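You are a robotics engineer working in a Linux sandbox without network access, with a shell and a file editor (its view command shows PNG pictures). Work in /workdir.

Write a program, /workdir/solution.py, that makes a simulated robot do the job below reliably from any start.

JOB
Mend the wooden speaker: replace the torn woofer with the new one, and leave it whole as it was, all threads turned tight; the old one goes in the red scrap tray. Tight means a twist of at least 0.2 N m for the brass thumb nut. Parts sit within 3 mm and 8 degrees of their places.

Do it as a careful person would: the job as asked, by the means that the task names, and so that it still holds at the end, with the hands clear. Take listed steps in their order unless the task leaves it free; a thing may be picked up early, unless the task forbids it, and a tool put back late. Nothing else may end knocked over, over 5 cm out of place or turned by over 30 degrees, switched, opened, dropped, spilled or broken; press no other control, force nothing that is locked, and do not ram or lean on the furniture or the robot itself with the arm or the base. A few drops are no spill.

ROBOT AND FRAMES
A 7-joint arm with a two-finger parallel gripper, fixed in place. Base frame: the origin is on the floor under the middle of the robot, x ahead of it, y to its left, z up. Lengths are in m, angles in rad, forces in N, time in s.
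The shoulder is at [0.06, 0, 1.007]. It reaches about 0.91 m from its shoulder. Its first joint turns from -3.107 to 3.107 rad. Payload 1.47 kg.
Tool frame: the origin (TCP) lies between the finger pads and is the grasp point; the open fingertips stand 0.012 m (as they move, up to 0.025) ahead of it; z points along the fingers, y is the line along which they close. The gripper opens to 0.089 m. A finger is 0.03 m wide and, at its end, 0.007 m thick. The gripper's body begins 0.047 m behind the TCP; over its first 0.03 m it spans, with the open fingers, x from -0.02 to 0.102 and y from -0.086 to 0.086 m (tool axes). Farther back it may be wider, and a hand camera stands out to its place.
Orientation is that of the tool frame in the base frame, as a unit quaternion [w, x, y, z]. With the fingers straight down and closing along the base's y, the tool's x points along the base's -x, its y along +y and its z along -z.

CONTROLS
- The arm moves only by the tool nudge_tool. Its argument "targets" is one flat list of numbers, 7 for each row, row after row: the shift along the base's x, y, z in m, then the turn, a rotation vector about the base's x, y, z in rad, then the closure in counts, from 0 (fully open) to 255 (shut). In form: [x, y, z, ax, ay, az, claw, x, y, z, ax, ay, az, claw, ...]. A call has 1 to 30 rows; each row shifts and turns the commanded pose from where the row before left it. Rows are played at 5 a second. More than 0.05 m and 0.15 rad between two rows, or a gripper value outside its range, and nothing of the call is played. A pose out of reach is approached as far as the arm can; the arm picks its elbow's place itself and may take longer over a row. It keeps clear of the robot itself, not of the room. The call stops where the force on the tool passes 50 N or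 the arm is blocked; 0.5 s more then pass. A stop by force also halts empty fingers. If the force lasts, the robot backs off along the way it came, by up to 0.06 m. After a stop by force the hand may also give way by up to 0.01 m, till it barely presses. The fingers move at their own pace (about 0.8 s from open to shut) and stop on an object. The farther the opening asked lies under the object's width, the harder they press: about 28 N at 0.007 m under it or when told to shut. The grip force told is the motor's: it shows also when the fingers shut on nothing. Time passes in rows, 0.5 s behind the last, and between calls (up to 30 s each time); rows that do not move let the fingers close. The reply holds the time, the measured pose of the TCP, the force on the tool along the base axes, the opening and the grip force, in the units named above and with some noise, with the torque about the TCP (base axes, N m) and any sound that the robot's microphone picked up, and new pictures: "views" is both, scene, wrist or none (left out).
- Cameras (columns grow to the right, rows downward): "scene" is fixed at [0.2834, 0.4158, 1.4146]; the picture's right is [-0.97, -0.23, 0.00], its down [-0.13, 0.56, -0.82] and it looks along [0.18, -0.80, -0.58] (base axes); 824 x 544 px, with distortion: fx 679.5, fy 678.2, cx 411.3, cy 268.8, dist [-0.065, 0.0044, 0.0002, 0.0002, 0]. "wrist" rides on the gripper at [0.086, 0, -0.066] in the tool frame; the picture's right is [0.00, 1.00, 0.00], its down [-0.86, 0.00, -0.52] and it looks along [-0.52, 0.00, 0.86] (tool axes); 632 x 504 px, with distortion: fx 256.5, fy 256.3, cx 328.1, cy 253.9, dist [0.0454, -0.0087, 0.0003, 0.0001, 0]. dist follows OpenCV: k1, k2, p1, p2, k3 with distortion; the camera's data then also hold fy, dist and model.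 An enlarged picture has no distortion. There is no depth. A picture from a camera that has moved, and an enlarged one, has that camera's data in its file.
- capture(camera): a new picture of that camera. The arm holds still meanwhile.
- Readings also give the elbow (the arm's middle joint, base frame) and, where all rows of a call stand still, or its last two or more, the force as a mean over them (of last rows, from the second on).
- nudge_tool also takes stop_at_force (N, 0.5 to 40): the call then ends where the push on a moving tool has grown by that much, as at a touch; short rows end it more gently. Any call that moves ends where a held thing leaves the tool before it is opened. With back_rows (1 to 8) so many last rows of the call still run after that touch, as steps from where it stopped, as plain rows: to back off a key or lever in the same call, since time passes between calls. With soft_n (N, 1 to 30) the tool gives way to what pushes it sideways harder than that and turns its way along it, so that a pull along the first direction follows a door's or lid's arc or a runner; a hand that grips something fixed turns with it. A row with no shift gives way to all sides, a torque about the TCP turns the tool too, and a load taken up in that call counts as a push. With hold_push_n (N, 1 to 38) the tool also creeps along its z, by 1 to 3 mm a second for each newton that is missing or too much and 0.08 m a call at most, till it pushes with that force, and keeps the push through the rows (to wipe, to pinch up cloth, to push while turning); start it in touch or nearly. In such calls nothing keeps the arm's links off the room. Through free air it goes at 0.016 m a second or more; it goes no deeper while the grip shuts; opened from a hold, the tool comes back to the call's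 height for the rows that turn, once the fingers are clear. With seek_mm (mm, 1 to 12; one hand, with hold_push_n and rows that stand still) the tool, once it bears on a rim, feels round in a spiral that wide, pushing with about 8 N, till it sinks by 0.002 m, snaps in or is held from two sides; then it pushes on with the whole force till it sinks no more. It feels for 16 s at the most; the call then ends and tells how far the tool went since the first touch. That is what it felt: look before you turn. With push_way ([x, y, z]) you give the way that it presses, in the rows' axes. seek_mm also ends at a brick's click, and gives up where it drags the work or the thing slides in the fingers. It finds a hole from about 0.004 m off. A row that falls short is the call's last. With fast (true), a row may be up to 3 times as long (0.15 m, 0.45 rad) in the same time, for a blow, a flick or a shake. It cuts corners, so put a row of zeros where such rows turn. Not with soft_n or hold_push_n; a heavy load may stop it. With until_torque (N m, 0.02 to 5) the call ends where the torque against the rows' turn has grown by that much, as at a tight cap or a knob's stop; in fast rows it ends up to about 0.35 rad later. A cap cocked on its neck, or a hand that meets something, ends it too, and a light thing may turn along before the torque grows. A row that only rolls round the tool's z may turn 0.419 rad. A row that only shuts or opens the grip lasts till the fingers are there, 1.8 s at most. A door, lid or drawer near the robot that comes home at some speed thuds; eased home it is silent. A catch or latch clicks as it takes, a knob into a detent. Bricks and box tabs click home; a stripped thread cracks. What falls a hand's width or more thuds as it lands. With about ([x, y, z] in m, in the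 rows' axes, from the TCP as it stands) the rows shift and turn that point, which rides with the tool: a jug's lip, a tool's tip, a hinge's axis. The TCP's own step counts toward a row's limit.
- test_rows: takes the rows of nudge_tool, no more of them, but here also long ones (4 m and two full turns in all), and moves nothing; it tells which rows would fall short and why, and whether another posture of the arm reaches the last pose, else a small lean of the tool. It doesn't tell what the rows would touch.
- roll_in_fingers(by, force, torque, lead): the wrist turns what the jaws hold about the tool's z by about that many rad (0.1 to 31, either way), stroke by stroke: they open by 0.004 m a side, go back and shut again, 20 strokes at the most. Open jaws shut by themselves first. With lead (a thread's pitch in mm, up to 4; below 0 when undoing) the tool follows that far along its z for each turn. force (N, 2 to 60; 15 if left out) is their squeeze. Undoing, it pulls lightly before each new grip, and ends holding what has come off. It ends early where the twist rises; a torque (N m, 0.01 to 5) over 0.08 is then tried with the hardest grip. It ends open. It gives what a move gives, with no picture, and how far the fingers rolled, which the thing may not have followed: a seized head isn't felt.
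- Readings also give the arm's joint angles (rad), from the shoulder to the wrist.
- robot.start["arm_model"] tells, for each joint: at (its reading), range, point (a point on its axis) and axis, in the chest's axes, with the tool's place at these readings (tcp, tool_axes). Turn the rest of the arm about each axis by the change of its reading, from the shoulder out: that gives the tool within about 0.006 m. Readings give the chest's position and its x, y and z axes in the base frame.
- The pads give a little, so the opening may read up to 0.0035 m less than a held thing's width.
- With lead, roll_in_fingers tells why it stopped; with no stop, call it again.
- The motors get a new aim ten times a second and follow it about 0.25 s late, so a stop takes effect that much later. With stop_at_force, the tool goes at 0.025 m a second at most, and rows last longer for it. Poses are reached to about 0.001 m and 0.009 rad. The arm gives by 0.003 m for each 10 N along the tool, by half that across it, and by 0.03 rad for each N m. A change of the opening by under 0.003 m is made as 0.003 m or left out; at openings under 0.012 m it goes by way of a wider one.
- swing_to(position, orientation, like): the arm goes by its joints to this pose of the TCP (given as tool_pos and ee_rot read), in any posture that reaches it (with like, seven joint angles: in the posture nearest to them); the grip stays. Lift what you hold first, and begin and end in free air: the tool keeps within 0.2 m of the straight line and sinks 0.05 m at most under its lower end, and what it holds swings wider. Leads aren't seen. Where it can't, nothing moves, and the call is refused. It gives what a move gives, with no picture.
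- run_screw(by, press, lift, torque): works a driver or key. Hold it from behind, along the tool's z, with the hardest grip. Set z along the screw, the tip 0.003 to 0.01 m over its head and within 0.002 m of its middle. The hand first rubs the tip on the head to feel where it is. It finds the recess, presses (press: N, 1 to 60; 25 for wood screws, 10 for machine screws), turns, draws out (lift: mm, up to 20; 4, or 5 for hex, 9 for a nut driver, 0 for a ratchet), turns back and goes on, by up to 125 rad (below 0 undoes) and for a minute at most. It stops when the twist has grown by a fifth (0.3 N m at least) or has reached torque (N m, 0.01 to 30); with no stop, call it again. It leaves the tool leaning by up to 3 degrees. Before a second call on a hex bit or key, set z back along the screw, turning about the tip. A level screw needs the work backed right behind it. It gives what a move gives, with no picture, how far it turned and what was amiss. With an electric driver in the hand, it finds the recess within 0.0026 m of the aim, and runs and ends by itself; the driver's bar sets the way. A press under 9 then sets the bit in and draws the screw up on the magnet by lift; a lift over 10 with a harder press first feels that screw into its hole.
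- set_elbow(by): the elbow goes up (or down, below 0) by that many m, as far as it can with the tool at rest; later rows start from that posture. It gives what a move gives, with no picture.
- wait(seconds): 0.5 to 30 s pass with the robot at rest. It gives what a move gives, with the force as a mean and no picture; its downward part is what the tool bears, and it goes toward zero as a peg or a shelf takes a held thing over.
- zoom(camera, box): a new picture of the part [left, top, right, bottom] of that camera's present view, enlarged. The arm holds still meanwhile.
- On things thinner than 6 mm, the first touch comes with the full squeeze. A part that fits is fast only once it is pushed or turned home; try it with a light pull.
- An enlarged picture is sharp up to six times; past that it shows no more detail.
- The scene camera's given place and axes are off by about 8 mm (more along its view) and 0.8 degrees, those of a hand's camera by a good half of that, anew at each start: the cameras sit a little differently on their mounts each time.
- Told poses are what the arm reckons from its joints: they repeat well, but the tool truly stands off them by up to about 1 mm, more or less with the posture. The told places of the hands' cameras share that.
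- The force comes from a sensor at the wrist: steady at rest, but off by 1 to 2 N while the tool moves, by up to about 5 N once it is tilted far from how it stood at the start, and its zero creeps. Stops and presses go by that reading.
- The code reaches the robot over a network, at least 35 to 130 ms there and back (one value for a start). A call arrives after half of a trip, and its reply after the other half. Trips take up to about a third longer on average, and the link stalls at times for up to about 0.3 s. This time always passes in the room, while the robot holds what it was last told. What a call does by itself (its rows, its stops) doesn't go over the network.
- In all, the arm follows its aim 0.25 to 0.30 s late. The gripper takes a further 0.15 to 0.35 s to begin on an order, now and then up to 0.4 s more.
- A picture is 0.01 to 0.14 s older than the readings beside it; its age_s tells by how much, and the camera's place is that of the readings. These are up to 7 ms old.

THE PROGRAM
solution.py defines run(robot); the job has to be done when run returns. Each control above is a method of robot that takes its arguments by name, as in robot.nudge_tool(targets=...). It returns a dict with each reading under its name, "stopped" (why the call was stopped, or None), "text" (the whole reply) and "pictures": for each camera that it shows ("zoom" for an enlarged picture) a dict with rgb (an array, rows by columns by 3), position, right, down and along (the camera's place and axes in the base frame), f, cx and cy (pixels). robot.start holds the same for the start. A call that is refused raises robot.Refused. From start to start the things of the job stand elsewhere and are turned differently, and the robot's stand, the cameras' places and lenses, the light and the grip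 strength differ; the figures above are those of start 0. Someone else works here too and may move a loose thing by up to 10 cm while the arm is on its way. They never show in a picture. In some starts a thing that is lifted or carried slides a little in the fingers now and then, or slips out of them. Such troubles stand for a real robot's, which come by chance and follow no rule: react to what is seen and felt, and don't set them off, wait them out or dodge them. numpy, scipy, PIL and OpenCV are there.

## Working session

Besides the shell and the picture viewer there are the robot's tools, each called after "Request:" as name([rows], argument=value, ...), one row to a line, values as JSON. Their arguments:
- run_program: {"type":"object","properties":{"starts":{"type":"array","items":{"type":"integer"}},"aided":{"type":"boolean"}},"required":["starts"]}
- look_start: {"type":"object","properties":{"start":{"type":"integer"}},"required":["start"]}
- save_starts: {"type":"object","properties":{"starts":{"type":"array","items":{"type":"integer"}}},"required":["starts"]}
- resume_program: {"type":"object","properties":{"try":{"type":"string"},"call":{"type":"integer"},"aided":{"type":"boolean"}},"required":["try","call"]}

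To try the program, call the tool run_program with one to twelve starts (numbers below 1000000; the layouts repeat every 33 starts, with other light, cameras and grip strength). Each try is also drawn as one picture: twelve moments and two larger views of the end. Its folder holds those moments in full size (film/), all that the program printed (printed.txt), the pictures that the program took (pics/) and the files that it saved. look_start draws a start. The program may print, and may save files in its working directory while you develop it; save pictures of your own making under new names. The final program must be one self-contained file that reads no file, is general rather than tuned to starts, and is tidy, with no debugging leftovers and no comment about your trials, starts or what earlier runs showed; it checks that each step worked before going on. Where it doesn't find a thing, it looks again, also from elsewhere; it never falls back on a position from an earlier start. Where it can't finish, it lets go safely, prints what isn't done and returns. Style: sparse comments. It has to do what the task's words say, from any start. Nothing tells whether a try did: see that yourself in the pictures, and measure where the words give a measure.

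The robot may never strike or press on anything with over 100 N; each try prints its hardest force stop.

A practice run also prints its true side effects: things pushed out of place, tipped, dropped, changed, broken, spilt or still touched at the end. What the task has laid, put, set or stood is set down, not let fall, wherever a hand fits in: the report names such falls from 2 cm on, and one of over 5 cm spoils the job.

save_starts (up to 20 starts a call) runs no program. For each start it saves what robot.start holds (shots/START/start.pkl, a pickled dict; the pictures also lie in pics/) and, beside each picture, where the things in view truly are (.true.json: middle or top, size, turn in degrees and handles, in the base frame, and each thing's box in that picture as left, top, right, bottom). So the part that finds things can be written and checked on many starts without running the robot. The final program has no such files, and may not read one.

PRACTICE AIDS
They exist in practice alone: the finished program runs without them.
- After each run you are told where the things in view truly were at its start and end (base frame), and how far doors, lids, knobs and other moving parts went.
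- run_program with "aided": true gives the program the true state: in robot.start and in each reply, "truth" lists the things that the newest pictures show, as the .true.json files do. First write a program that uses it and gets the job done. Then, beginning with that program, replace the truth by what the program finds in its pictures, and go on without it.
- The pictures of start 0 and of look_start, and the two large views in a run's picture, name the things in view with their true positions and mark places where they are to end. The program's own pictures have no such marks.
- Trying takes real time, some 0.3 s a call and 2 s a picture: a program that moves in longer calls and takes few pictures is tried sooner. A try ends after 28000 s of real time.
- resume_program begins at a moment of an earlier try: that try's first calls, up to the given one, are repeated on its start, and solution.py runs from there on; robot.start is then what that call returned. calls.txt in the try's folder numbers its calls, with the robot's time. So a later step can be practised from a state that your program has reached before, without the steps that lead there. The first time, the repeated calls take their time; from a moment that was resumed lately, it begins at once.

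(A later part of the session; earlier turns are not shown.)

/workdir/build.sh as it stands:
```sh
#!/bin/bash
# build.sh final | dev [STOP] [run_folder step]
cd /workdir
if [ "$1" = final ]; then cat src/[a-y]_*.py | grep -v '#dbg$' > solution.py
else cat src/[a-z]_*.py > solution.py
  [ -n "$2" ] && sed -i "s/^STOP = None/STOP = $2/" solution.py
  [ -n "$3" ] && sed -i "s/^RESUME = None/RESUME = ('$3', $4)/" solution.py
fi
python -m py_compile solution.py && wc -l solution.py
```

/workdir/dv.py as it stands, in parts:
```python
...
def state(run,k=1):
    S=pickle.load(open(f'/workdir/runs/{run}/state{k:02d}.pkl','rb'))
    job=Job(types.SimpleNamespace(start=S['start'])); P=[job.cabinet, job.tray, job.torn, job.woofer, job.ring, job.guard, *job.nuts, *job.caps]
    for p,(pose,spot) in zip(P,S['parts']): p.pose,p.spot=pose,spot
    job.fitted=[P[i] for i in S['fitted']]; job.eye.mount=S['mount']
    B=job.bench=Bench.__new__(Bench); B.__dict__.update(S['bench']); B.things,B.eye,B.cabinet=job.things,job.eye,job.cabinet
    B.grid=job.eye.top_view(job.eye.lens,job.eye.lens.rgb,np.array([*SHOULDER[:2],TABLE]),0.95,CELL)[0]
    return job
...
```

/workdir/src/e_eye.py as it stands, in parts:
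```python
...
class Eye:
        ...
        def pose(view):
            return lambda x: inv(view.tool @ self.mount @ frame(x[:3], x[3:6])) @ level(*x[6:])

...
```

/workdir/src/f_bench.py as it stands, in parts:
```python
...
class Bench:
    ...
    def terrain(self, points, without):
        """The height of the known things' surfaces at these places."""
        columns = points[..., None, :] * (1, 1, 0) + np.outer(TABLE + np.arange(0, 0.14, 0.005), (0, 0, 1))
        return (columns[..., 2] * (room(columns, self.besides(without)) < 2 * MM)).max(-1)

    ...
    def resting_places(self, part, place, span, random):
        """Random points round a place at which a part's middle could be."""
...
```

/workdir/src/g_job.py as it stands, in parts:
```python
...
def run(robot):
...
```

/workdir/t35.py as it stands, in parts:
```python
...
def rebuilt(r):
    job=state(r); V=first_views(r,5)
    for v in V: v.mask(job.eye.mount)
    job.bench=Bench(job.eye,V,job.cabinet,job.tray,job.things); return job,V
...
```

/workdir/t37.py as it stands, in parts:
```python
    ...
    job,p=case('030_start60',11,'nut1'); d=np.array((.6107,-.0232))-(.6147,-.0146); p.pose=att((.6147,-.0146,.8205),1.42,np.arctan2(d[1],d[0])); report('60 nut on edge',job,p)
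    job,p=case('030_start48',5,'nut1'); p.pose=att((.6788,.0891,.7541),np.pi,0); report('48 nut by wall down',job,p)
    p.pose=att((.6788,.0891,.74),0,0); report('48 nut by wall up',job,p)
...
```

```bash
cd /workdir && sed -n 421,800p src/g_job.py; cat src/z_dev.py
```

```text
    def check_hold(self):
        """Measures how the part sits in the fingers; tells by how much that has changed."""
        arm, part = self.arm, self.held
        if not self.holding():
            raise Retry(f"the {part.name} has slipped out of the fingers")
        old = part.pose = arm.tool @ self.hold
        view = self.look_at(part)
        sizes = (8 * MM, MM, 8 * MM, 0.03, 0.2, 0.1) if part.repeat else (6 * MM, 0.5 * MM, 6 * MM, 0, 0.15, 0)
        T, score = self.eye.track([view], part, old, sizes, arm.tool @ frame((0, 0, 0.015)))
        change = apart(part, old, T)
        log('hold', part.name, diff(old, T), round(score, 2), round(self.eye.score(view, part, old), 2), truth(part, T))  #dbg
        if score < SEEN or not part.repeat and change < 1.5 * MM:
            return 0.0
        self.hold = inv(view.tool) @ T
        return change

    def is_fast(self):
        """Tries the gripped part with a light pull."""
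        arm, bottom = self.arm, self.arm.tool
        arm.rise(4 * MM + 4 * GIVE, MM, stop_at_force=4)
        fast = self.holding() and arm.height < bottom[2, 3] + 3 * MM
        log('pull', fast, diff(bottom, arm.tool), brief(arm))  #dbg
        if fast:
            arm.move(bottom)
        return fast

    def let_go(self):
        arm, part = self.arm, self.held
        if part not in self.fitted:
            T = arm.tool @ self.hold
            part.pose = level(*T[:2, 3], TABLE, yaw_of(T))
        arm.grip(self.opening)
        self.held = None
        arm.rise(0.03, 0.01)

    def set_down(self, goal, grip=None):
        """Sets the held part down by the given grip, or else as it is seen to sit in the fingers."""
        part, over = self.held, raised(goal, 0.04)
        self.go(over @ (inv(self.hold) if grip is None else grip))
        if grip is None:
            if self.check_hold() > 1.5 * MM:
                self.arm.settle(over @ inv(self.hold), MM)
            grip = inv(self.hold)
        short = self.lower(goal @ grip, 3.5)
        if not self.holding() or not -4 * MM < short < 6 * MM:
            raise Retry(f"the {part.name} did not come down where it should")
        self.let_go()
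        part.pose = goal

    # ------------------------------------------------------------ parts that have gone astray

    def seek(self, part):
        """Finds a part wherever and however it lies: at its last place, else where pictures have changed."""
        bench, last = self.bench, apply(part.pose, part.middle())
        span = 0.04 if part.small else 0.13
        found = [self.examine(part, last, span)]
        if found[0][1] < FOUND:
            chances = bench.chances(part, [(view, poses, self.revisit(view))
                                           for view, poses in self.memories[:5] + self.memories[5:][-2:]])
            merit = chances / (0.25 + np.linalg.norm((bench.grid - last)[..., :2], axis=2))
            keepmap(chances)  #dbg
            bonus = 0.2 * ndimage.maximum_filter(chances, 5) - 0.03
            for _ in range(16):
                rated = [(T, score + bonus[bench.cells(apply(T, part.middle()))]) for T, score in found if score]
                if best_of(rated)[1] > FOUND:
                    break
                place = bench.grid.reshape(-1, 3)[np.argmax(merit)]
                log('   try', place * 100, round(chances.ravel()[np.argmax(merit)], 2))  #dbg
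                merit[abs(bench.grid - place).max(2) < 0.85 * span] = 0
                found.append(self.examine(part, place, span))
            found = rated
        T, score = best_of(found)
        log('sought', round(score, 2))  #dbg
        if score < SEEN:
            raise Unfinished(f"the {part.name} was not found")
        axis = T[:3, 2]
        unspun = level(*T[:3, 3], np.arctan2(axis[1], axis[0])) @ frame(turn=(0, np.arccos(min(axis[2], 1)), 0))
        part.pose = unspun if part.small else part.least_turned(T, part.pose)

    def examine(self, part, place, span):
        """The best pose for a part round a place, and its score in a second set of pictures."""
        middles = rests = self.bench.resting_places(part, place, span + 0.01, self.random)
        place = np.array([*place[:2], self.bench.terrain(place, part) + part.middle()[2]])
        for _ in range(2):
            views = self.look_round(place, max(span, 0.04) + part.size[0])
            T, score = self.eye.scan(views, part, middles, self.random)
            log('examine', part.name, np.array(place) * 100, pp(T), T is not None and round(T[2, 2], 2), round(score, 2), truth(part, T))  #dbg
            if score < 0.2:
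                return None, 0.0
            place, span = apply(T, part.middle()), 0.004 + 0.15 * part.size[0]
            if self.bench.taken(part, place) or np.linalg.norm(rests - place, axis=1).min() > span:
                return None, 0.0
            middles = place + self.random.uniform(-span, span, (3000, 3))
        score += 0.07 * (gap(T, self.seat(part)) < 3 * MM and T[2, 2] > 0.97)
        return T, score - 0.08 * sum(np.linalg.norm(place - decoy) < 0.012 for decoy in self.decoys)

    def over_seat(self, part):
        """Counts a part as fitted if it has stayed on its seat or come back onto it."""
        off = inv(self.seat(part)) @ part.least_turned(part.pose, self.seat(part))
        if part.small and off[2, 2] > 0.97 and np.linalg.norm(off[:2, 3]) < 3 * MM:
            off = frame((0, 0, max(off[2, 3], 0)))
        play = min(3 * MM + 0.1 * part.mesh, part.size[0] / 3)
        if off[2, 3] < part.mesh and apart(part, off, frame((0, 0, off[2, 3]))) < play:
            self.set_on_cabinet(part, self.seat(part) @ off)
        elif part in self.fitted:
            self.fitted.remove(part)
        return part in self.fitted

    def rate_grips(self, part, choices):
        """Tool poses, widths and costs of grips on a part that lies anyhow: clear of things, and fit to stand it up."""
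        grips, widths, bites = part.odd_grips(choices)
        tools, costs = part.pose @ grips, np.full(len(grips), np.inf)
        for width in set(widths):
            ok = (widths == width) & workable(tools, 0.04) & (tools[:, 2, 2] < -0.4)
            costs[ok] = (part.landings(grips[ok])[1].min(0) + tilt_of(tools[ok]) + 12 * np.exp(-bites[ok] / 0.003)
                         + 2 * self.bench.clash(tools[ok], width + SLACK, self.things)
                         + 2 * self.bench.clash(tools[ok], width, self.bench.besides(part)))
        for tried in self.tried:
            costs += 4 * (np.linalg.norm((tools - tried)[:, :3, :3], axis=(1, 2)) < 0.5)
        return tools, widths, costs

    def odd_grip(self, part):
        choices = self.random.uniform(-1, 1, (20000, 6))
        for kept, spread in ((200, 0.1), (80, 0.06), (30, 0.03), (10, 0.015)):
            best = choices[np.argsort(self.rate_grips(part, choices)[2])[:kept]]
            steps = self.random.normal(0, spread, (3000 // kept, kept, 6)) * (0.5, 0.5, 4, 3, 3, 0)
            choices = np.clip(np.vstack([best, *(best + steps)]), -1, 1)
        tools, widths, costs = self.rate_grips(part, choices)
        best = np.argmin(costs)
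        if costs[best] > 100:
            raise Unfinished(f"the {part.name} lies where the fingers cannot get at it")
        log('odd grip', pp(tools[best]), 'landing %.2f w %.4f bite %.1f cost %.1f' % (part.landings(inv(part.pose) @ tools[[best]])[1].min(), widths[best], part.odd_grips(choices[[best]])[2][0] * 1000, costs[best]), apply(inv(tools[best]) @ part.pose, part.middle()) * 1000, self.bench.clash(tools[[best]], widths[best] + SLACK, self.things), self.bench.clash(tools[[best]], widths[best], self.bench.besides(part)))  #dbg
        return tools[best], widths[best]

    def stand_up(self, part):
        """Moves a part to a free spot, turned as far upright as the hand can; tells whether that is enough."""
        arm = self.arm
        tool, width = self.odd_grip(part)
        self.tried.append(tool)
        way = part.pose[:3, 2] if not part.small else np.array([0, 0, 1.0])
        way = way - tool[:3, 1] * (way @ tool[:3, 1])
        arm.set_claw(width + SLACK)
        self.go(frame(0.035 * way) @ tool)
        arm.settle(frame(0.035 * way) @ tool, 0.8 * MM)
        self.decoys.append(apply(part.pose, part.middle()))
        self.close_on(part, tool, width)
        if not arm.rise(0.03, 3 * MM, stop_at_force=9):
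            self.let_go()
            raise Retry(f"the {part.name} is caught")
        self.tried, self.decoys = [], []
        return self.lay_aside(part)

    def stands_free(self, part):
        bench = self.bench
        grip, pose, _ = self.choose_grip(part, [self.seat(part)], part.mesh + 0.02)
        return (grip is not None and not bench.reserved(part, 0.04)[bench.cells(pose[:3, 3])]
                and bench.clash(np.array([pose @ grip]), part.opening + 0.01, bench.besides(part))[0] < 0.5)

    def retrieve(self, part, move):
        """Sees to it that a part is on its seat, or else stands free on the bench; if asked, on another spot."""
        for _ in range(6):
            self.seek(part)
            if self.over_seat(part):
                return
            if part.pose[2, 2] > (0.99 if part.small else 0.999) and part.pose[2, 3] < TABLE + 3 * MM:
                part.pose = level(*part.pose[:2, 3], TABLE, yaw_of(part.pose))
                if not part.small or not move and self.stands_free(part):
                    return
            guard = self.guard
            if part.small and footprint(guard, guard.pose, part.pose[:3, 3], 0.01) and part.pose[2, 3] < TABLE + 0.03:
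                self.fetch(guard)
                self.lay_aside(guard)
            elif self.stand_up(part):
                return
        raise Retry(f"the {part.name} does not stay upright")

    # ------------------------------------------------------------ threads

    def spin(self, nut, way, turns, **options):
        """Turns the gripped nut stroke by stroke, following its thread; way 1 undoes."""
        arm, angle = self.arm, 2 * np.pi * turns
        floor = self.seat(nut)[2, 3] + nut.grip[2] - MM
        while angle > ROLL_STEP:
            if ROLL_STOP + way * arm.joints[6] < min(angle, 2.0):
                arm.set_claw(nut.opening)
                count = int((ROLL_STOP - way * arm.joints[6]) / ROLL_STEP)
                arm.play([np.zeros(6)] * 3 + [(0, 0, 0, 0, 0, -way * ROLL_STEP)] * count)
                arm.grip(0)
            if not self.holding():
                raise Retry("the fingers lost a thumb nut")
            before = arm.joints[6]
            climb = way * ROLL_STEP * PITCH / (2 * np.pi) * (way > 0 or arm.height > floor)
            count = int(min(ROLL_STOP + way * before, angle) / ROLL_STEP)
            arm.play([(0, 0, climb, 0, 0, way * ROLL_STEP)] * count, **options)
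            log('   stroke', count, arm.tool[:3, 3] * 1000, brief(arm))  #dbg
            turned = way * (before - arm.joints[6])
            if arm.stopped or turned < 0.1:
                return
            angle -= turned

    def unscrew(self, nut):
        for turns in (THREAD_TURNS + 0.7 - nut.off[2, 3] / PITCH, 1.5, 1.5, 3):
            self.spin(nut, 1, turns)
            if not self.is_fast():
                return
        raise Retry("a thumb nut does not come off")

    def run_down(self, nut):
        """Starts the nut on its thread and leaves it a turn short of the ring."""
        arm = self.arm
        axis = self.seat(nut)[:3, 3]
        if np.linalg.norm(arm.tool[:2, 3] - axis[:2]) > 1.3 * MM or tilt_of(arm.tool) > 0.03:
            arm.grip(nut.opening)
            arm.settle(hand(axis + (0, 0, THREAD_TURNS * PITCH + nut.grip[2]), heading(arm.tool)))
            arm.grip(0)
        self.spin(nut, -1, THREAD_TURNS - 1, until_torque=0.15)
        if not self.is_fast():
            raise Retry("a thumb nut did not take its thread")

    def tighten(self, nut):
        arm = self.arm
        if nut not in self.fitted or nut.off[2, 3] > 3 * MM:
            self.put_on(nut)
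        self.grasp(nut, self.seat_grip(nut))
        for _ in range(3):
            arm.read(arm.robot.roll_in_fingers(by=12, lead=PITCH / MM, force=30, torque=TWIST))
            log('tighten', arm.tool[:3, 3] * 1000, brief(arm))  #dbg
            if "torque asked" in arm.stopped:
                self.let_go()
                return self.inspect(nut)
            arm.settle(hand(self.seat(nut)[:3, 3] + nut.grip, heading(arm.tool)))
            arm.grip(0)
            if not self.is_fast():
                break
        raise Retry("a thumb nut does not come tight")

    # ------------------------------------------------------------ taking apart

    def pull_out(self, part, grip):
        self.grasp(part, grip)
        if part in self.nuts:
            self.unscrew(part)
        self.lift(max(0.005, (self.seat(part) @ grip)[2, 3] + part.mesh + 0.01 - self.arm.height)
                  if part in self.fitted else 0.02)

    def take_off(self, part):
        if part not in self.fitted:
            return self.locate(part)
        self.locate(self.cabinet, heading(part.pose @ self.seat_grip(part)))
        self.pull_out(part, self.seat_grip(part))
        self.lay_aside(part)

    def scrap(self, part):
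        tray = self.tray
        self.locate(tray)
        goals = [T @ level(-0.0165, 0, TRAY_FLOOR) for T in tray.alike(tray.pose)]
        self.locate(self.cabinet if part in self.fitted else part)
        grip, pose, goal = self.choose_grip(part, goals, 0.04)
        if grip is None:
            raise Unfinished("the scrap tray is out of reach")
        part.pose = pose
        self.pull_out(part, grip)
        self.set_down(goal)
        self.locate(part)
        self.locate(tray)
        if not footprint(tray, tray.pose, part.pose[:3, 3], -0.03):
            raise Retry(f"the {part.name} is not in the tray")

    # ------------------------------------------------------------ putting together

    def fetch(self, part):
        """Takes a part in a grip that suits its place; one that is too far for that is brought nearer first."""
        for _ in range(3):
            grip, pose, _ = self.choose_grip(part, [self.seat(part)], part.mesh + 0.02)
            self.locate(part, None if grip is None else heading(pose @ grip))
            grip, pose, _ = self.choose_grip(part, [self.seat(part)], part.mesh + 0.02)
            suits = grip is not None and tilt_of(grip) < tilt_of(self.seat_grip(part)) + 0.06
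            if not suits:
                other, other_pose, _ = self.choose_grip(part)
                if other is not None and self.free_spot(part, other, other_pose @ other) is not None:
                    grip, pose = other, other_pose
                else:
                    suits = True
            if grip is None:
                break
            part.pose = pose
            self.grasp(part, grip)
            self.lift(0.02)
            if suits:
                return
            self.lay_aside(part)
        raise Unfinished(f"the {part.name} is out of reach")

    def hover(self, part, seat):
        """Holds the part just over its posts, studs or sockets, as it truly sits in the fingers."""
        for _ in range(3):
            self.arm.settle(raised(seat, part.mesh + 0.008) @ inv(self.hold), 0.8 * MM)
            if self.check_hold() < 1.5 * MM:
                break
        self.arm.settle(raised(seat, part.mesh + 0.003) @ inv(self.hold))

    def press(self, part, home):
        """Pushes a part home; tells whether it got there."""
        if not part.snaps:
            return -3 * MM < self.lower(home, part.push) < 2 * MM
        self.arm.heard = ""
        for force in (part.push, part.push + 8):
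            self.lower(home, force)
            if "snap" in self.arm.heard:
                return True
        return self.arm.height < home[2, 3] + MM and self.is_fast()

    def insert(self, part):
        arm = self.arm
        stop = THREAD_TURNS * PITCH * (part in self.nuts)
        self.go(raised(self.seat(part), part.mesh + 0.01) @ inv(self.hold))
        for shift in [(0, 0, 0)] * 2 + list(circle(0, 0, 0, 1.3 * MM, 5)[:, :3]):
            seat = self.seat(part) @ frame(shift)
            self.hover(part, seat)
            home = raised(seat, stop) @ inv(self.hold)
            short = self.lower(home, 4)
            seated = short < part.mesh - 3 * MM and self.press(part, home) if part.push else abs(short) < 2.5 * MM
            if not self.holding():
                raise Retry(f"the {part.name} has slipped out of the fingers")
            if seated:
                return
            arm.rise(home[2, 3] - stop + part.mesh + 0.008 - arm.height, 3 * MM)
        raise Retry(f"the {part.name} does not go into its place")

    def sits(self, part, views):
        seat = self.seat(part)
        sizes = (3 * MM, 3 * MM, 8 * MM, 0.08, 0.08, 0.05) if part.repeat else (1.5 * MM, 1.5 * MM, 0.012, 0, 0, 0)
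        T, _ = self.eye.track(views, part, seat, sizes)
        log('inspect', part.name, diff(seat, T), round(self.eye.rating(views, part, T), 2), round(apart(part, seat, T) * 1000, 1), truth(part, T))  #dbg
        return self.eye.rating(views, part, T) > FOUND and apart(part, seat, T) < 2.6 * MM

    def inspect(self, part):
        """Looks whether a part that was just let go of is in its seat; in doubt, from more sides."""
        self.set_on_cabinet(part, self.seat(part))
        if not self.sits(part, [self.look_at(part)]):
            self.locate(self.cabinet)
            if not self.sits(part, self.look_round(part.pose[:3, 3], part.size[0])):
                raise Retry(f"the {part.name} does not sit right")

    def put_on(self, part):
        self.locate(self.cabinet)
        if part in self.fitted:
            self.pull_out(part, self.seat_grip(part))
        else:
            self.fetch(part)
        self.insert(part)
        self.set_on_cabinet(part, self.seat(part))
        if part in self.nuts:
            self.run_down(part)
        self.let_go()
        self.inspect(part)


def run(robot):
    job = Job(robot)
    steps = job.steps()
    try:
        while steps:
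            job.attempt(*steps[0])
            steps.pop(0)
    except (Unfinished, robot.Refused) as trouble:
        print(f"Stopped: {trouble}. Not done:",
              ", ".join(f"{step.__name__.replace('_', ' ')} the {part.name}" for step, part in steps))
    job.withdraw()


import pickle, traceback, time
np.set_printoptions(precision=2, suppress=True, linewidth=200)
DEV = dict(calls=0, t=0.0, truth=None, views=[], n=0)
RESUME = None
STOP = None
DROPS = 0
def log(*a):
    with open('log.txt', 'a') as f: print('%4d %5.0f' % (DEV['calls'], DEV['t']), *a, file=f)
def pp(T):
    return 'none' if T is None else '(%.4f %.4f %.4f y%.1f t%.1f)' % (*T[:3, 3], np.degrees(yaw_of(T)), np.degrees(tilt_of(T)))
def diff(A, B):
    if A is None or B is None: return 'none'
    D = inv(A) @ B
    return '[%.2f %.2f %.2f mm | %.1f %.1f %.1f deg]' % (*D[:3, 3] * 1000, *np.degrees(turn_of(D)))
def brief(arm):
    skip = ('tool_pos','ee_rot','joint angles','elbow','chest','joints allow','t:','ft_force','torque:','gripper_width','finger_force','mean force')
    txt = ' | '.join(l for l in arm.text.split('\n') if not l.startswith(skip))
    txt = txt.replace('the force on the tool changed by as much as was asked; the commanded pose now lies on the row\'s line, as far along as the tool got', 'FORCE')
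    return 'w%.4f F%s T%s j7 %.2f %s' % (arm.opening, arm.force, arm.torque, arm.joints[6], txt + (' J%s' % arm.joints if tilt_of(arm.tool) > .85 else ''))
def truth(part, T):
    key = {'new woofer': 'woofer', 'cabinet': 'speaker cabinet', 'scrap tray': 'red scrap tray', 'red cap': 'red terminal cap', 'black cap': 'black terminal cap', 'thumb nut': 'brass thumb nut'}.get(part.name, part.name)
    L = [x for x in DEV['truth'] or [] if x['name'] == key and 'centre' in x]
    if not L or T is None: return ''
    c = apply(T, (0.0165 if 'woofer' in key else 0, 0, part.size[2] / 2))
    x = min(L, key=lambda x: np.linalg.norm(c - x['centre']))
    return 'true-est %s yaw %.1f tilt %s' % ((x['centre'] - c) * 1000, np.degrees(wrap(np.radians(x['yaw']) - yaw_of(T))), x['tilt'])
def keep(reply, arm, mount):
    P = dict(next(iter(reply['pictures'].values())))
    P['rgb'] = cv2.imencode('.png', np.ascontiguousarray(P['rgb'], np.uint8))[1]
    job = DEV.get('job')
    P.update(tool=arm.tool, opening=arm.opening, mount=mount, call=DEV['calls'], truth=reply.get('truth'),
             held=job.held and job.held.name, hold=job.hold, cabinet=job.cabinet.pose)
    with open('views.pkl', 'ab') as f: pickle.dump(P, f)
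def keepmap(chances):
    cv2.imwrite('chances%04d.png' % DEV['calls'], np.uint8(np.clip(chances[::-1] * 255, 0, 255)))
def inject(job, rng):
    plain = Arm.travel
    def travel(arm, T, cruise, pace):
        if not (DEV.get('drop') and job.held): return plain(arm, T, cruise, pace)
        DEV['drop'] = False
        rows, last = [], arm.tool
        for pose, step in [(P, 0.045) for P in arm.route(T, cruise, pace)] + [(T, 0.02)]:
            for P in straight(last, pose, step):
                rows.append([*(P[:3, 3] - last[:3, 3]), *turn_of(P @ inv(last))]); last = P
        rows = [[0] * 6] * 2 + rows[:27]
        k = int(rng.integers(3, max(4, min(16, len(rows) - 2))))
        wide = 255 * (1 - (job.width + 0.008) / FULL_OPENING)
        arm.read(arm.robot.nudge_tool(targets=[float(v) for i, r in enumerate(rows[:k + 3]) for v in (*r, 255 if i < k else wide)]))
        arm.rest(1); arm.grip(0)
        log('DROP', job.held.name, k, len(rows), arm.tool[:3, 3] * 100)
        return False
    Arm.travel = travel
class Proxy:
    def __init__(s, robot): s.r = robot; s.start = robot.start; s.Refused = robot.Refused
    def __getattr__(s, name):
        def call(**k):
            DEV['calls'] += 1
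            r = getattr(s.r, name)(**k)
            if 't' in r: DEV['t'] = r['t']
            if r.get('truth'): DEV['truth'] = r['truth']
            st = r.get('stopped') or ''
            heard = [l for l in r['text'].split('\n') if 'heard' in l]
            if heard or (st and 'as much as was asked' not in st): log('   !', name, st[:150], *heard)
            return r
        return call
def parts_of(job): return [job.cabinet, job.tray, job.torn, job.woofer, job.ring, job.guard, *job.nuts, *job.caps]
def save_state(job, k):
    P = parts_of(job)
    S = dict(parts=[(p.pose, p.spot) for p in P], fitted=[P.index(p) for p in job.fitted], mount=job.eye.mount, claw=job.arm.claw,
             bench={a: b for a, b in job.bench.__dict__.items() if a not in ('things', 'grid', 'eye', 'cabinet', 'tray')} if job.bench else None, calls=DEV['calls'], start=job.arm.robot.start)
    pickle.dump(S, open('state%02d.pkl' % k, 'wb'))
def load_state(robot, path):
    S = pickle.load(open(path, 'rb'))
    robot.start = S['start']; job = Job(robot); P = parts_of(job)
    for p, (pose, spot) in zip(P, S['parts']): p.pose, p.spot = pose, spot
    job.fitted = [P[i] for i in S['fitted']]; job.eye.mount = S['mount']; job.arm.claw = S['claw']
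    job.bench = Bench.__new__(Bench); job.bench.__dict__.update(S['bench']); job.bench.things, job.bench.eye, job.bench.cabinet, job.bench.tray = job.things, job.eye, job.cabinet, job.tray
    job.bench.grid = job.eye.top_view(job.eye.lens, job.eye.lens.rgb, np.array([*SHOULDER[:2], TABLE]), 0.95, CELL)[0]
    DEV['calls'] = S['calls']; job.arm.rest()
    return job
def run(robot):
    robot = Proxy(robot)
    first = 0
    if RESUME: first = RESUME[1]; job = load_state(robot, '/workdir/runs/%s/state%02d.pkl' % RESUME)
    else: job = Job(robot)
    DEV['job'] = job
    rng = np.random.default_rng(int(robot.start['pictures']['wrist']['rgb'].astype(int).sum())); inject(job, rng)
    steps = [1, 2, 3, 4, 5, 6, 7, 8, 9, 10, 11, 15, 16, 17]; w = np.array([1, 1, 1, 3, 3, 1, 1, 1, 1, 2, 2, 1, 1, 1.0])
    drops = rng.choice(steps, DROPS, replace=False, p=w / w.sum()) if isinstance(DROPS, int) else DROPS
    try:
        for k, (step, *parts) in enumerate(job.steps()):
            if k < first: continue
            if k: save_state(job, k)
            if STOP is not None and k >= STOP: break
            DEV['drop'] = k in drops
            log('== step', k, step.__name__, *[p.name for p in parts])
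            (job.attempt(step, *parts) if hasattr(job, 'attempt') else step(*parts))
        log('== end'); print('done')
    except Exception as e:
        log(traceback.format_exc()); print('FAILED', repr(e))
    if hasattr(job, 'withdraw') and STOP is None: job.withdraw()
```

```bash
cd /workdir && cat t35.py dv.py | head -90; sed -i "s/case('030_start48',5,'nut1')/case('030_start48',4,'nut0')/" t37.py && time python t37.py 2>&1 | tail -40
```

```text
from dv import *
import sys
last={}
for f in sorted(glob.glob('runs/*/state01.pkl')):
    r=f.split('/')[1]; last[int(r.split('start')[1])%33]=r
def first_views(run,n):
    out=[]
    with open(f'/workdir/runs/{run}/views.pkl','rb') as f:
        for k in range(n): out.append(mkview(pickle.load(f)))
    return out
def rebuilt(r):
    job=state(r); V=first_views(r,5)
    for v in V: v.mask(job.eye.mount)
    job.bench=Bench(job.eye,V,job.cabinet,job.tray,job.things); return job,V
if __name__=='__main__':
  ims=[]
  for l in map(int,sys.argv[1:]):
    job,V=rebuilt(last[l]); B=job.bench
    h=cv2.applyColorMap(np.uint8(B.heights/0.3*255),cv2.COLORMAP_JET)[...,::-1].copy(); h[B.heights==0]=0; h[B.bare]=200
    tv=[job.eye.top_view(v,v.rgb,np.array([*SHOULDER[:2],TABLE]),0.95,CELL) for v in V]
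    rgb=(sum(t[1]*1.*t[2][...,None] for t in tv)/np.maximum(sum(t[2]*1 for t in tv),1)[...,None]).astype(np.uint8)
    ims+=[rgb[::-1],h[::-1]]
  sheet(ims,4)
import glob,pickle,os
log=lambda *a: None
keep=keepmap=pp=diff=truth=brief=log
exec(''.join(open(f).read() for f in sorted(glob.glob('/workdir/src/[a-y]_*.py'))))
np.set_printoptions(precision=4,suppress=True,linewidth=170)
def load(n): return pickle.load(open(glob.glob(f'/workdir/runs/{n}*/log.pkl')[0],'rb'))
def oldview(P,w=.089,m=None):
    T=np.eye(4); T[:3,:3]=P['tR']; T[:3,3]=P['tp']; return View(P,T,w,M1 if m is None else m)
def draw(v,shape,T,col=(0,255,0),im=None,g=1):
    im=((v.rgb/255.)**g*255).astype(np.uint8) if im is None else im
    for u in v.outline(shape,T)[0]:
        if abs(u).max()<3000: cv2.circle(im,tuple(int(k) for k in np.round(u*16)),12,col,-1,cv2.LINE_AA,4)
    return im
def sheet(ims,cols,name='m.png',sc=1):
    ims=[cv2.resize(i,None,fx=sc,fy=sc,interpolation=cv2.INTER_AREA) for i in ims] if sc!=1 else ims
    h=max(i.shape[0] for i in ims); w=max(i.shape[1] for i in ims); rows=(len(ims)+cols-1)//cols
    W=np.zeros((rows*h,cols*w,3),np.uint8)
    for k,i in enumerate(ims): W[k//cols*h:k//cols*h+i.shape[0],k%cols*w:k%cols*w+i.shape[1]]=i
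    cv2.imwrite('/workdir/'+name,W[...,::-1])
M0=np.eye(4); c_,s_=np.cos(np.radians(31.1)),np.sin(np.radians(31.1)); M0[:3,:3]=np.array([[0,1,0],[-c_,0,-s_],[-s_,0,c_]]).T; M0[:3,3]=[.0864,0,-.067]

M1,CAB1=pickle.load(open('/workdir/cal1.pkl','rb'))
import json,types,time
def truth0(s):
    T={}
    for f in glob.glob(f'/workdir/shots/{s}/pics/*.true.json'):
        for x in json.load(open(f))['things']: T[x['name']]=x
    return T
def survey(s):
    D=pickle.load(open(glob.glob(f'/workdir/runs/01[234]_start{s}/survey.pkl')[0],'rb'))
    arm=Arm(types.SimpleNamespace(start=D['start'])); eye=Eye(arm)
    return eye,[View(P,P['tool'],.089,eye.mount) for P in D['views']]
def views(run):
    out=[]
    with open(glob.glob(f'/workdir/runs/{run}/views.pkl')[0],'rb') as f:
        while True:
            try: P=pickle.load(f)
            except EOFError: return out
            P['rgb']=cv2.imdecode(P['rgb'],1); v=View(P,P['tool'],P['opening'],P['mount']); v.P=P; out.append(v)
def mkeye(mount,lens=None):
    e=Eye.__new__(Eye); e.mount=mount.copy(); e.lens=lens; return e
def raw(run):
    out=[]
    with open(glob.glob(f'/workdir/runs/{run}/views.pkl')[0],'rb') as f:
        while True:
            try: out.append(pickle.load(f))
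            except EOFError: return out
def mkview(P):
    P=dict(P,rgb=cv2.imdecode(P['rgb'],1)); v=View(P,P['tool'],P['opening'],P['mount']); v.P=P; return v
def state(run,k=1):
    S=pickle.load(open(f'/workdir/runs/{run}/state{k:02d}.pkl','rb'))
    job=Job(types.SimpleNamespace(start=S['start'])); P=[job.cabinet, job.tray, job.torn, job.woofer, job.ring, job.guard, *job.nuts, *job.caps]
    for p,(pose,spot) in zip(P,S['parts']): p.pose,p.spot=pose,spot
    job.fitted=[P[i] for i in S['fitted']]; job.eye.mount=S['mount']
    B=job.bench=Bench.__new__(Bench); B.__dict__.update(S['bench']); B.things,B.eye,B.cabinet=job.things,job.eye,job.cabinet
    B.grid=job.eye.top_view(job.eye.lens,job.eye.lens.rgb,np.array([*SHOULDER[:2],TABLE]),0.95,CELL)[0]
    return job
def benchmap(job):
    B=job.bench
    im=np.zeros(B.bare.shape+(3,),np.uint8); im[B.top]=60; im[B.bare]=200; im[B.heights>0]=(120,60,60)
    for t in job.things[:3]: im[footprint(t,t.pose,B.grid,0)]=(0,160,0)
    for p in job.things:
        if p.spot is not None: im[footprint(p,p.spot,B.grid,0)]=(0,0,255) if p is not job.woofer else (255,0,255)
    r=radius(B.grid); im[(abs(r-.69)<.003)|(abs(r-.3)<.003)|(abs(abs(bearing(B.grid))-1.93)*r<.003)]=(255,255,0)
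    return im[::-1].copy()
55 cone up out tilt 0.52 roll -1.90 w 0.016 land 0.2 mid [-9.7  0.  23.8] clash 0.4 0.4 8.9s
55 cone up in tilt 0.27 roll 1.24 w 0.016 land 0.0 mid [ 9.4  0.  27.3] clash 0.1 0.9 8.6s
59 cone lying tilt 0.41 roll -0.42 w 0.016 land 6.7 mid [-6.5  0.  24. ] clash 1.4 0.9 8.9s
60 nut on edge tilt 0.10 roll 1.94 w 0.025 land 0.8 mid [-13.5   0.   21.6] clash 0.8 0.5 9.7s
48 nut by wall down tilt 0.14 roll -0.74 w 0.025 land 7.8 mid [-7.9 -0.  26.6] clash 0.9 0.9 8.4s
48 nut by wall up tilt 0.14 roll -0.75 w 0.025 land 0.1 mid [-9.6  0.  23.8] clash 0.1 0.1 9.6s
116 far cap tilt 0.24 roll -1.28 w 0.016 land 5.9 mid [-17.6   0.   21.8] clash 0.9 0.4 4.5s
62 ring tilt 0.19 roll -0.49 w 0.016 land 0.2 mid [-6.3 55.5 16.6] clash 0.0 0.0 5.2s
62 woofer tilt 0.01 roll -1.30 w 0.022 land 0.1 mid [-7.2  0.  19.2] clash 0.1 0.0 9.8s
60 guard tilt 0.38 roll 0.36 w 0.030 land 0.0 mid [-5.4  0.  13.9] clash 0.1 0.0 16.5s
open black capup tilt 0.00 roll -1.55 w 0.016 land 0.0 mid [ 3.   0.  21.5] clash 0.2 0.2 4.1s
open black capside tilt 0.10 roll -0.24 w 0.016 land 1.2 mid [-5.   0.  21.4] clash 0.4 0.4 3.5s
open black capdown tilt 0.00 roll -0.69 w 0.016 land 8.2 mid [-5.7  0.  19.5] clash 0.2 0.2 3.7s
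open thumb nutup tilt 0.00 roll -1.53 w 0.025 land 0.0 mid [-5.9  0.  20.7] clash 0.2 0.2 3.9s
open thumb nutside tilt 0.01 roll -0.23 w 0.025 land 1.5 mid [-8.5  0.  17.4] clash 0.2 0.2 3.8s
open thumb nutdown tilt 0.00 roll -0.43 w 0.025 land 8.2 mid [-3.4 -0.  25.4] clash 0.4 0.4 4.1s
real	2m0.870s
user	2m51.745s
sys	0m4.570s
```

```bash
cd /workdir && cat t30.py; cat t33.py; cat rl.sh lg.sh
```

```text
from t35 import *
for l,r in sorted(last.items()):
    job,V=rebuilt(r); B=job.bench
    for m in MARGINS:
        ok=job.plan_spots(m)
        if ok: break
    g=job.choose_grip(job.woofer)[0]
    print(l,r,m,ok,'woofer r %.2f lean %.2f'%(radius(job.woofer.pose[:3,3]),tilt_of(g)),'bearings',np.round([bearing(p.spot[:3,3]) for p in job.things if p.spot is not None],2),flush=True)
from t35 import *
import time
# odd grips and landings for small parts in every attitude, on a roomy and on a tight bench
for run,k,xy in (('028_start48',3,(.125,.61)),('028_start116',16,(.667,.341)),('028_start116',11,(.667,.341))):
  job=state(run,k); job.bench.heights=rebuilt(run)[0].bench.heights
  for part in (job.caps[1],job.nuts[1]):
    if part in job.fitted: job.fitted.remove(part)
    old=part.pose
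    for name,T in (('up',level(*xy,TABLE)),('side',level(*xy,TABLE+part.size[0],1.)@frame(turn=(0,np.pi/2,0))@frame(-part.middle())),('down',level(*xy,TABLE+part.size[2])@frame(turn=(0,np.pi,0)))):
        part.pose=T; t0=time.time(); tool,w=job.odd_grip(part); t1=time.time()
        job.arm.tool=raised(tool,.03); job.held=part; job.hold=inv(tool)@T; job.width=w
        got=[]; job.set_down=lambda spot,grip: got.append((spot,grip))
        sp=part.spot; stands=job.lay_aside(part); part.spot=sp
        spot,grip=got[0]; grip=inv(job.hold) if grip is None else grip; P=spot@grip@job.hold
        print(run,part.name,name,'pick tilt %.2f w %.3f'%(tilt_of(tool),w),np.round(apply(job.hold,part.middle())*1000,1),'| put lean %.2f askew %.2f fall %.1f'%(tilt_of(grip),np.arccos(min(P[2,2],1)),(apply(P,part.solid[:,:3])[:,2].min()-TABLE)*1000),stands,spot[:2,3],'%.1f %.1f s'%(t1-t0,time.time()-t1))
    part.pose=old
#!/bin/bash
# rl.sh run : the recoveries of a run, condensed
awk '/DROP|RETRY/{on=1} /== step/{if(on)print; on=0} on' runs/$1/log.txt | grep -v 'settled\|stroke\|  cabinet\|locate cabinet\|^  File\|^    \S\|~~~\|pull \|lift w' | sed 's/stopped in row \([0-9]*\): FORCE/F\1/; s/ T\[[^]]*\]//; s/  */ /g; s/thumb nut/nut/; s/true-est/te/; s/ yaw [-0-9.]*//' | cut -c1-${W:-150}
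#!/bin/bash
# lg.sh run from_step [to_step] : condensed log
f=runs/$1/log.txt
sed -n "/== step $2 /,/== step ${3:-99} /p" $f | grep -v 'settled\|^  File\|^    \S\|  stroke\|~~~' | sed 's/stopped in row \([0-9]*\): FORCE/F\1/; s/ T\[[^]]*\]//; s/  */ /g' | cut -c1-${W:-190}
```

```bash
cd /workdir && time timeout 560 python t30.py 2>&1 | tail -40
```

```text
0 019_start0 0.02 True woofer r 0.69 lean 0.00 bearings [-0.53 -0.68 -0.56 -0.86 -0.79  0.21]
1 022_start34 0.02 True woofer r 0.83 lean 0.55 bearings [-0.16  0.55  0.34  0.91  1.31  1.37  1.04]
2 022_start35 0.02 True woofer r 0.77 lean 0.25 bearings [ 1.28  1.1   0.05 -0.06 -0.07  0.97  0.53]
3 024_start69 0.02 True woofer r 0.78 lean 0.30 bearings [ 1.55  1.24  0.46  0.75 -0.07 -0.16  0.84]
4 023_start37 0.02 True woofer r 0.65 lean 0.00 bearings [-0.24  0.44  0.33  0.06  0.39  1.17]
5 024_start71 0.02 True woofer r 0.84 lean 0.55 bearings [ 1.62 -0.16  0.54  0.77  0.89  0.49  0.86]
6 023_start39 0.02 True woofer r 0.74 lean 0.10 bearings [ 1.48  0.7   0.2   0.68  0.77 -0.04  1.15]
7 028_start40 0.02 True woofer r 0.78 lean 0.30 bearings [ 1.61  1.25  0.44 -0.1   0.76 -0.2   0.86]
8 028_start41 0.02 True woofer r 0.88 lean 0.80 bearings [1.27 0.41 0.63 1.4  0.34 0.85 0.93]
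9 028_start42 0.012 True woofer r 0.80 lean 0.35 bearings [ 0.43  1.5   0.25  0.75 -0.17  0.86  0.84]
10 030_start43 0.02 True woofer r 0.75 lean 0.15 bearings [ 0.76  1.38 -0.07  1.19  1.32  1.42  1.09]
11 027_start77 0.02 True woofer r 0.80 lean 0.40 bearings [ 1.42  0.62 -0.04 -0.14  0.48  1.52  1.1 ]
12 028_start45 0.02 True woofer r 0.82 lean 0.45 bearings [-0.1   1.57  0.76  0.87  1.13  1.2   0.85]
13 028_start46 0.02 True woofer r 0.79 lean 0.35 bearings [0.34 0.36 0.73 0.91 1.02 0.67 1.06]
14 028_start47 0.02 True woofer r 0.79 lean 0.35 bearings [ 1.42  0.64  0.5  -0.03 -0.07 -0.12  1.12]
15 030_start48 0.02 True woofer r 0.81 lean 0.40 bearings [1.27 0.31 0.77 0.89 1.45 0.71 0.86]
16 028_start49 0.02 True woofer r 0.76 lean 0.20 bearings [1.23 0.22 0.53 0.76 0.87 0.44 0.85]
17 030_start116 0.012 True woofer r 0.80 lean 0.35 bearings [1.83 1.65 1.06 1.13 0.54 1.45 1.24]
18 028_start51 0.02 True woofer r 0.83 lean 0.50 bearings [ 1.33  0.95  0.23  0.84 -0.24  0.92  0.31]
19 028_start52 0.02 True woofer r 0.80 lean 0.35 bearings [1.24 0.28 0.76 1.36 0.22 0.87 0.85]
20 030_start53 0.02 True woofer r 0.86 lean 0.65 bearings [1.26 0.34 0.76 0.87 0.2  0.71 0.85]
21 030_start54 0.02 True woofer r 0.74 lean 0.15 bearings [ 0.17 -0.29 -0.67 -0.86 -0.62  0.36  0.3 ]
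22 030_start55 0.02 True woofer r 0.81 lean 0.40 bearings [0.57 1.01 1.24 1.43 1.64 1.63 1.78]
23 027_start89 0.02 True woofer r 0.86 lean 0.70 bearings [ 0.43  1.21  1.43  0.78 -0.19  0.98  0.85]
24 030_start57 0.02 True woofer r 0.66 lean 0.00 bearings [-0.67  0.32  0.43 -0.17 -0.28  0.78]
25 030_start58 0.02 True woofer r 0.77 lean 0.25 bearings [1.44 0.56 0.83 0.82 1.14 1.29 1.1 ]
26 030_start59 0.02 True woofer r 0.80 lean 0.40 bearings [1.38 0.42 0.32 0.83 0.93 1.59 0.96]
27 030_start60 0.02 True woofer r 0.80 lean 0.40 bearings [1.33 0.24 0.1  0.19 0.26 0.76 0.86]
28 030_start61 0.02 True woofer r 0.74 lean 0.15 bearings [0.89 0.96 0.29 1.24 0.33 0.85 0.3 ]
29 030_start62 0.02 True woofer r 0.79 lean 0.35 bearings [ 1.21  0.37  1.    1.02 -0.26 -0.28  0.51]
30 027_start96 0.02 True woofer r 0.64 lean 0.00 bearings [1.41 1.62 1.73 0.89 0.83 1.79]
31 019_start31 0.02 True woofer r 0.81 lean 0.45 bearings [1.6  0.31 1.25 0.49 0.1  0.1  0.96]
32 027_start98 0.02 True woofer r 0.78 lean 0.30 bearings [-0.02  1.44  0.49  0.7   0.38  0.84  1.1 ]
real	2m44.070s
user	2m51.297s
sys	0m2.949s
```

```bash
cd /workdir && sed -i 's/part.solid/part.sides/' t33.py && time timeout 560 python t33.py 2>&1 | tail -40
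```

```text
028_start48 black cap up pick tilt 0.00 w 0.016 [ 1.7  0.  21. ] | put lean 0.00 askew 0.00 fall 0.0 True [0.09  0.575] 1.2 0.5 s
028_start48 black cap side pick tilt 0.00 w 0.020 [10.6 -1.  20.7] | put lean 0.00 askew 1.57 fall 0.0 False [0.115 0.615] 1.1 0.5 s
028_start48 black cap down pick tilt 0.05 w 0.016 [-4.6  0.  23. ] | put lean 1.15 askew 1.94 fall 0.0 False [0.085 0.575] 1.1 0.5 s
028_start48 thumb nut up pick tilt 0.00 w 0.025 [ 3.6  0.  19.3] | put lean 0.00 askew 0.00 fall 0.0 True [0.5  0.53] 1.4 0.6 s
028_start48 thumb nut side pick tilt 0.32 w 0.025 [-4.3 -0.  19.1] | put lean 1.15 askew 0.74 fall -0.0 False [0.07 0.59] 1.5 0.5 s
028_start48 thumb nut down pick tilt 0.00 w 0.025 [-2.7  0.  23.4] | put lean 1.15 askew 1.99 fall -0.2 False [0.01 0.66] 1.6 0.5 s
028_start116 black cap up pick tilt 0.00 w 0.016 [-0.8  0.  20.9] | put lean 0.00 askew 0.00 fall 0.0 True [0.4 0.6] 2.1 0.6 s
028_start116 black cap side pick tilt 0.00 w 0.016 [-12.8  -0.   19.6] | put lean 1.15 askew 0.42 fall 0.0 False [0.675 0.31 ] 1.7 0.5 s
028_start116 black cap down pick tilt 0.10 w 0.016 [-4.8  0.  23.6] | put lean 1.15 askew 1.89 fall 0.0 False [0.67 0.32] 2.0 0.5 s
028_start116 thumb nut up pick tilt 0.00 w 0.025 [ 4.4  0.  19.4] | put lean 0.00 askew 0.00 fall 0.0 True [0.4 0.6] 2.2 0.7 s
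028_start116 thumb nut side pick tilt 0.00 w 0.025 [-8.6  0.  16.2] | put lean 1.15 askew 0.42 fall -0.0 False [0.685 0.29 ] 2.0 0.4 s
028_start116 thumb nut down pick tilt 0.00 w 0.025 [-7.6  0.  23.4] | put lean 1.15 askew 1.99 fall 0.0 False [0.685 0.29 ] 2.1 0.4 s
028_start116 black cap up pick tilt 0.00 w 0.016 [-0.   0.  20.6] | put lean 0.00 askew 0.00 fall 0.0 True [0.425 0.585] 2.3 0.8 s
028_start116 black cap side pick tilt 0.00 w 0.016 [-16.    0.   19.7] | put lean 1.15 askew 0.42 fall -0.0 False [0.665 0.28 ] 2.3 1.0 s
028_start116 black cap down pick tilt 0.00 w 0.016 [-8.3  0.  23.2] | put lean 1.15 askew 1.99 fall 0.0 False [0.66  0.285] 2.5 0.9 s
028_start116 thumb nut up pick tilt 0.00 w 0.025 [ 1.   0.  19.3] | put lean 0.00 askew 0.00 fall 0.0 True [0.41  0.585] 2.5 0.7 s
028_start116 thumb nut side pick tilt 0.02 w 0.025 [-10.7  -0.   16.9] | put lean 1.15 askew 0.40 fall -0.0 False [0.675 0.275] 2.3 0.9 s
028_start116 thumb nut down pick tilt 0.00 w 0.025 [-4.   0.  23.4] | put lean 1.15 askew 1.99 fall -0.0 False [0.665 0.285] 2.7 1.3 s
real	0m49.262s
user	1m16.281s
sys	0m0.567s
```

```bash
cd /workdir && cat > t38.py <<'E'
from t35 import *
import resource
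job=state('030_start55',4); job.bench.heights=rebuilt('030_start55')[0].bench.heights; B=job.bench
t=time.time(); h=B.terrain(B.grid,job.nuts[0]); print(time.time()-t,h.min(),h.max(),resource.getrusage(0).ru_maxrss/1e3)
for part in (job.nuts[0],job.caps[0],job.ring,job.torn,job.guard):
  for place in (job.cabinet.pose[:3,3],job.tray.pose[:3,3],np.array([.5,0,.74])):
    t=time.time(); p=B.resting_places(part,place,.05 if part.small else .14,job.random); print(part.name,len(p),np.percentile(p[:,2],[0,25,50,75,100]),B.terrain(place,part),round(time.time()-t,2))
E
python t38.py; python - <<'E'
import subprocess
subprocess.run('./build.sh final && python lint.py',shell=True,cwd='/workdir')
E
```

```text
1845 solution.py
0 triple blanksTraceback (most recent call last):
  File "/workdir/t38.py", line 3, in <module>
    job=state('030_start55',4); job.bench.heights=rebuilt('030_start55')[0].bench.heights; B=job.bench
  File "/workdir/dv.py", line 51, in state
    S=pickle.load(open(f'/workdir/runs/{run}/state{k:02d}.pkl','rb'))
                  ~~~~^^^^^^^^^^^^^^^^^^^^^^^^^^^^^^^^^^^^^^^^^^^^^^
FileNotFoundError: [Errno 2] No such file or directory: '/workdir/runs/030_start55/state04.pkl'
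```

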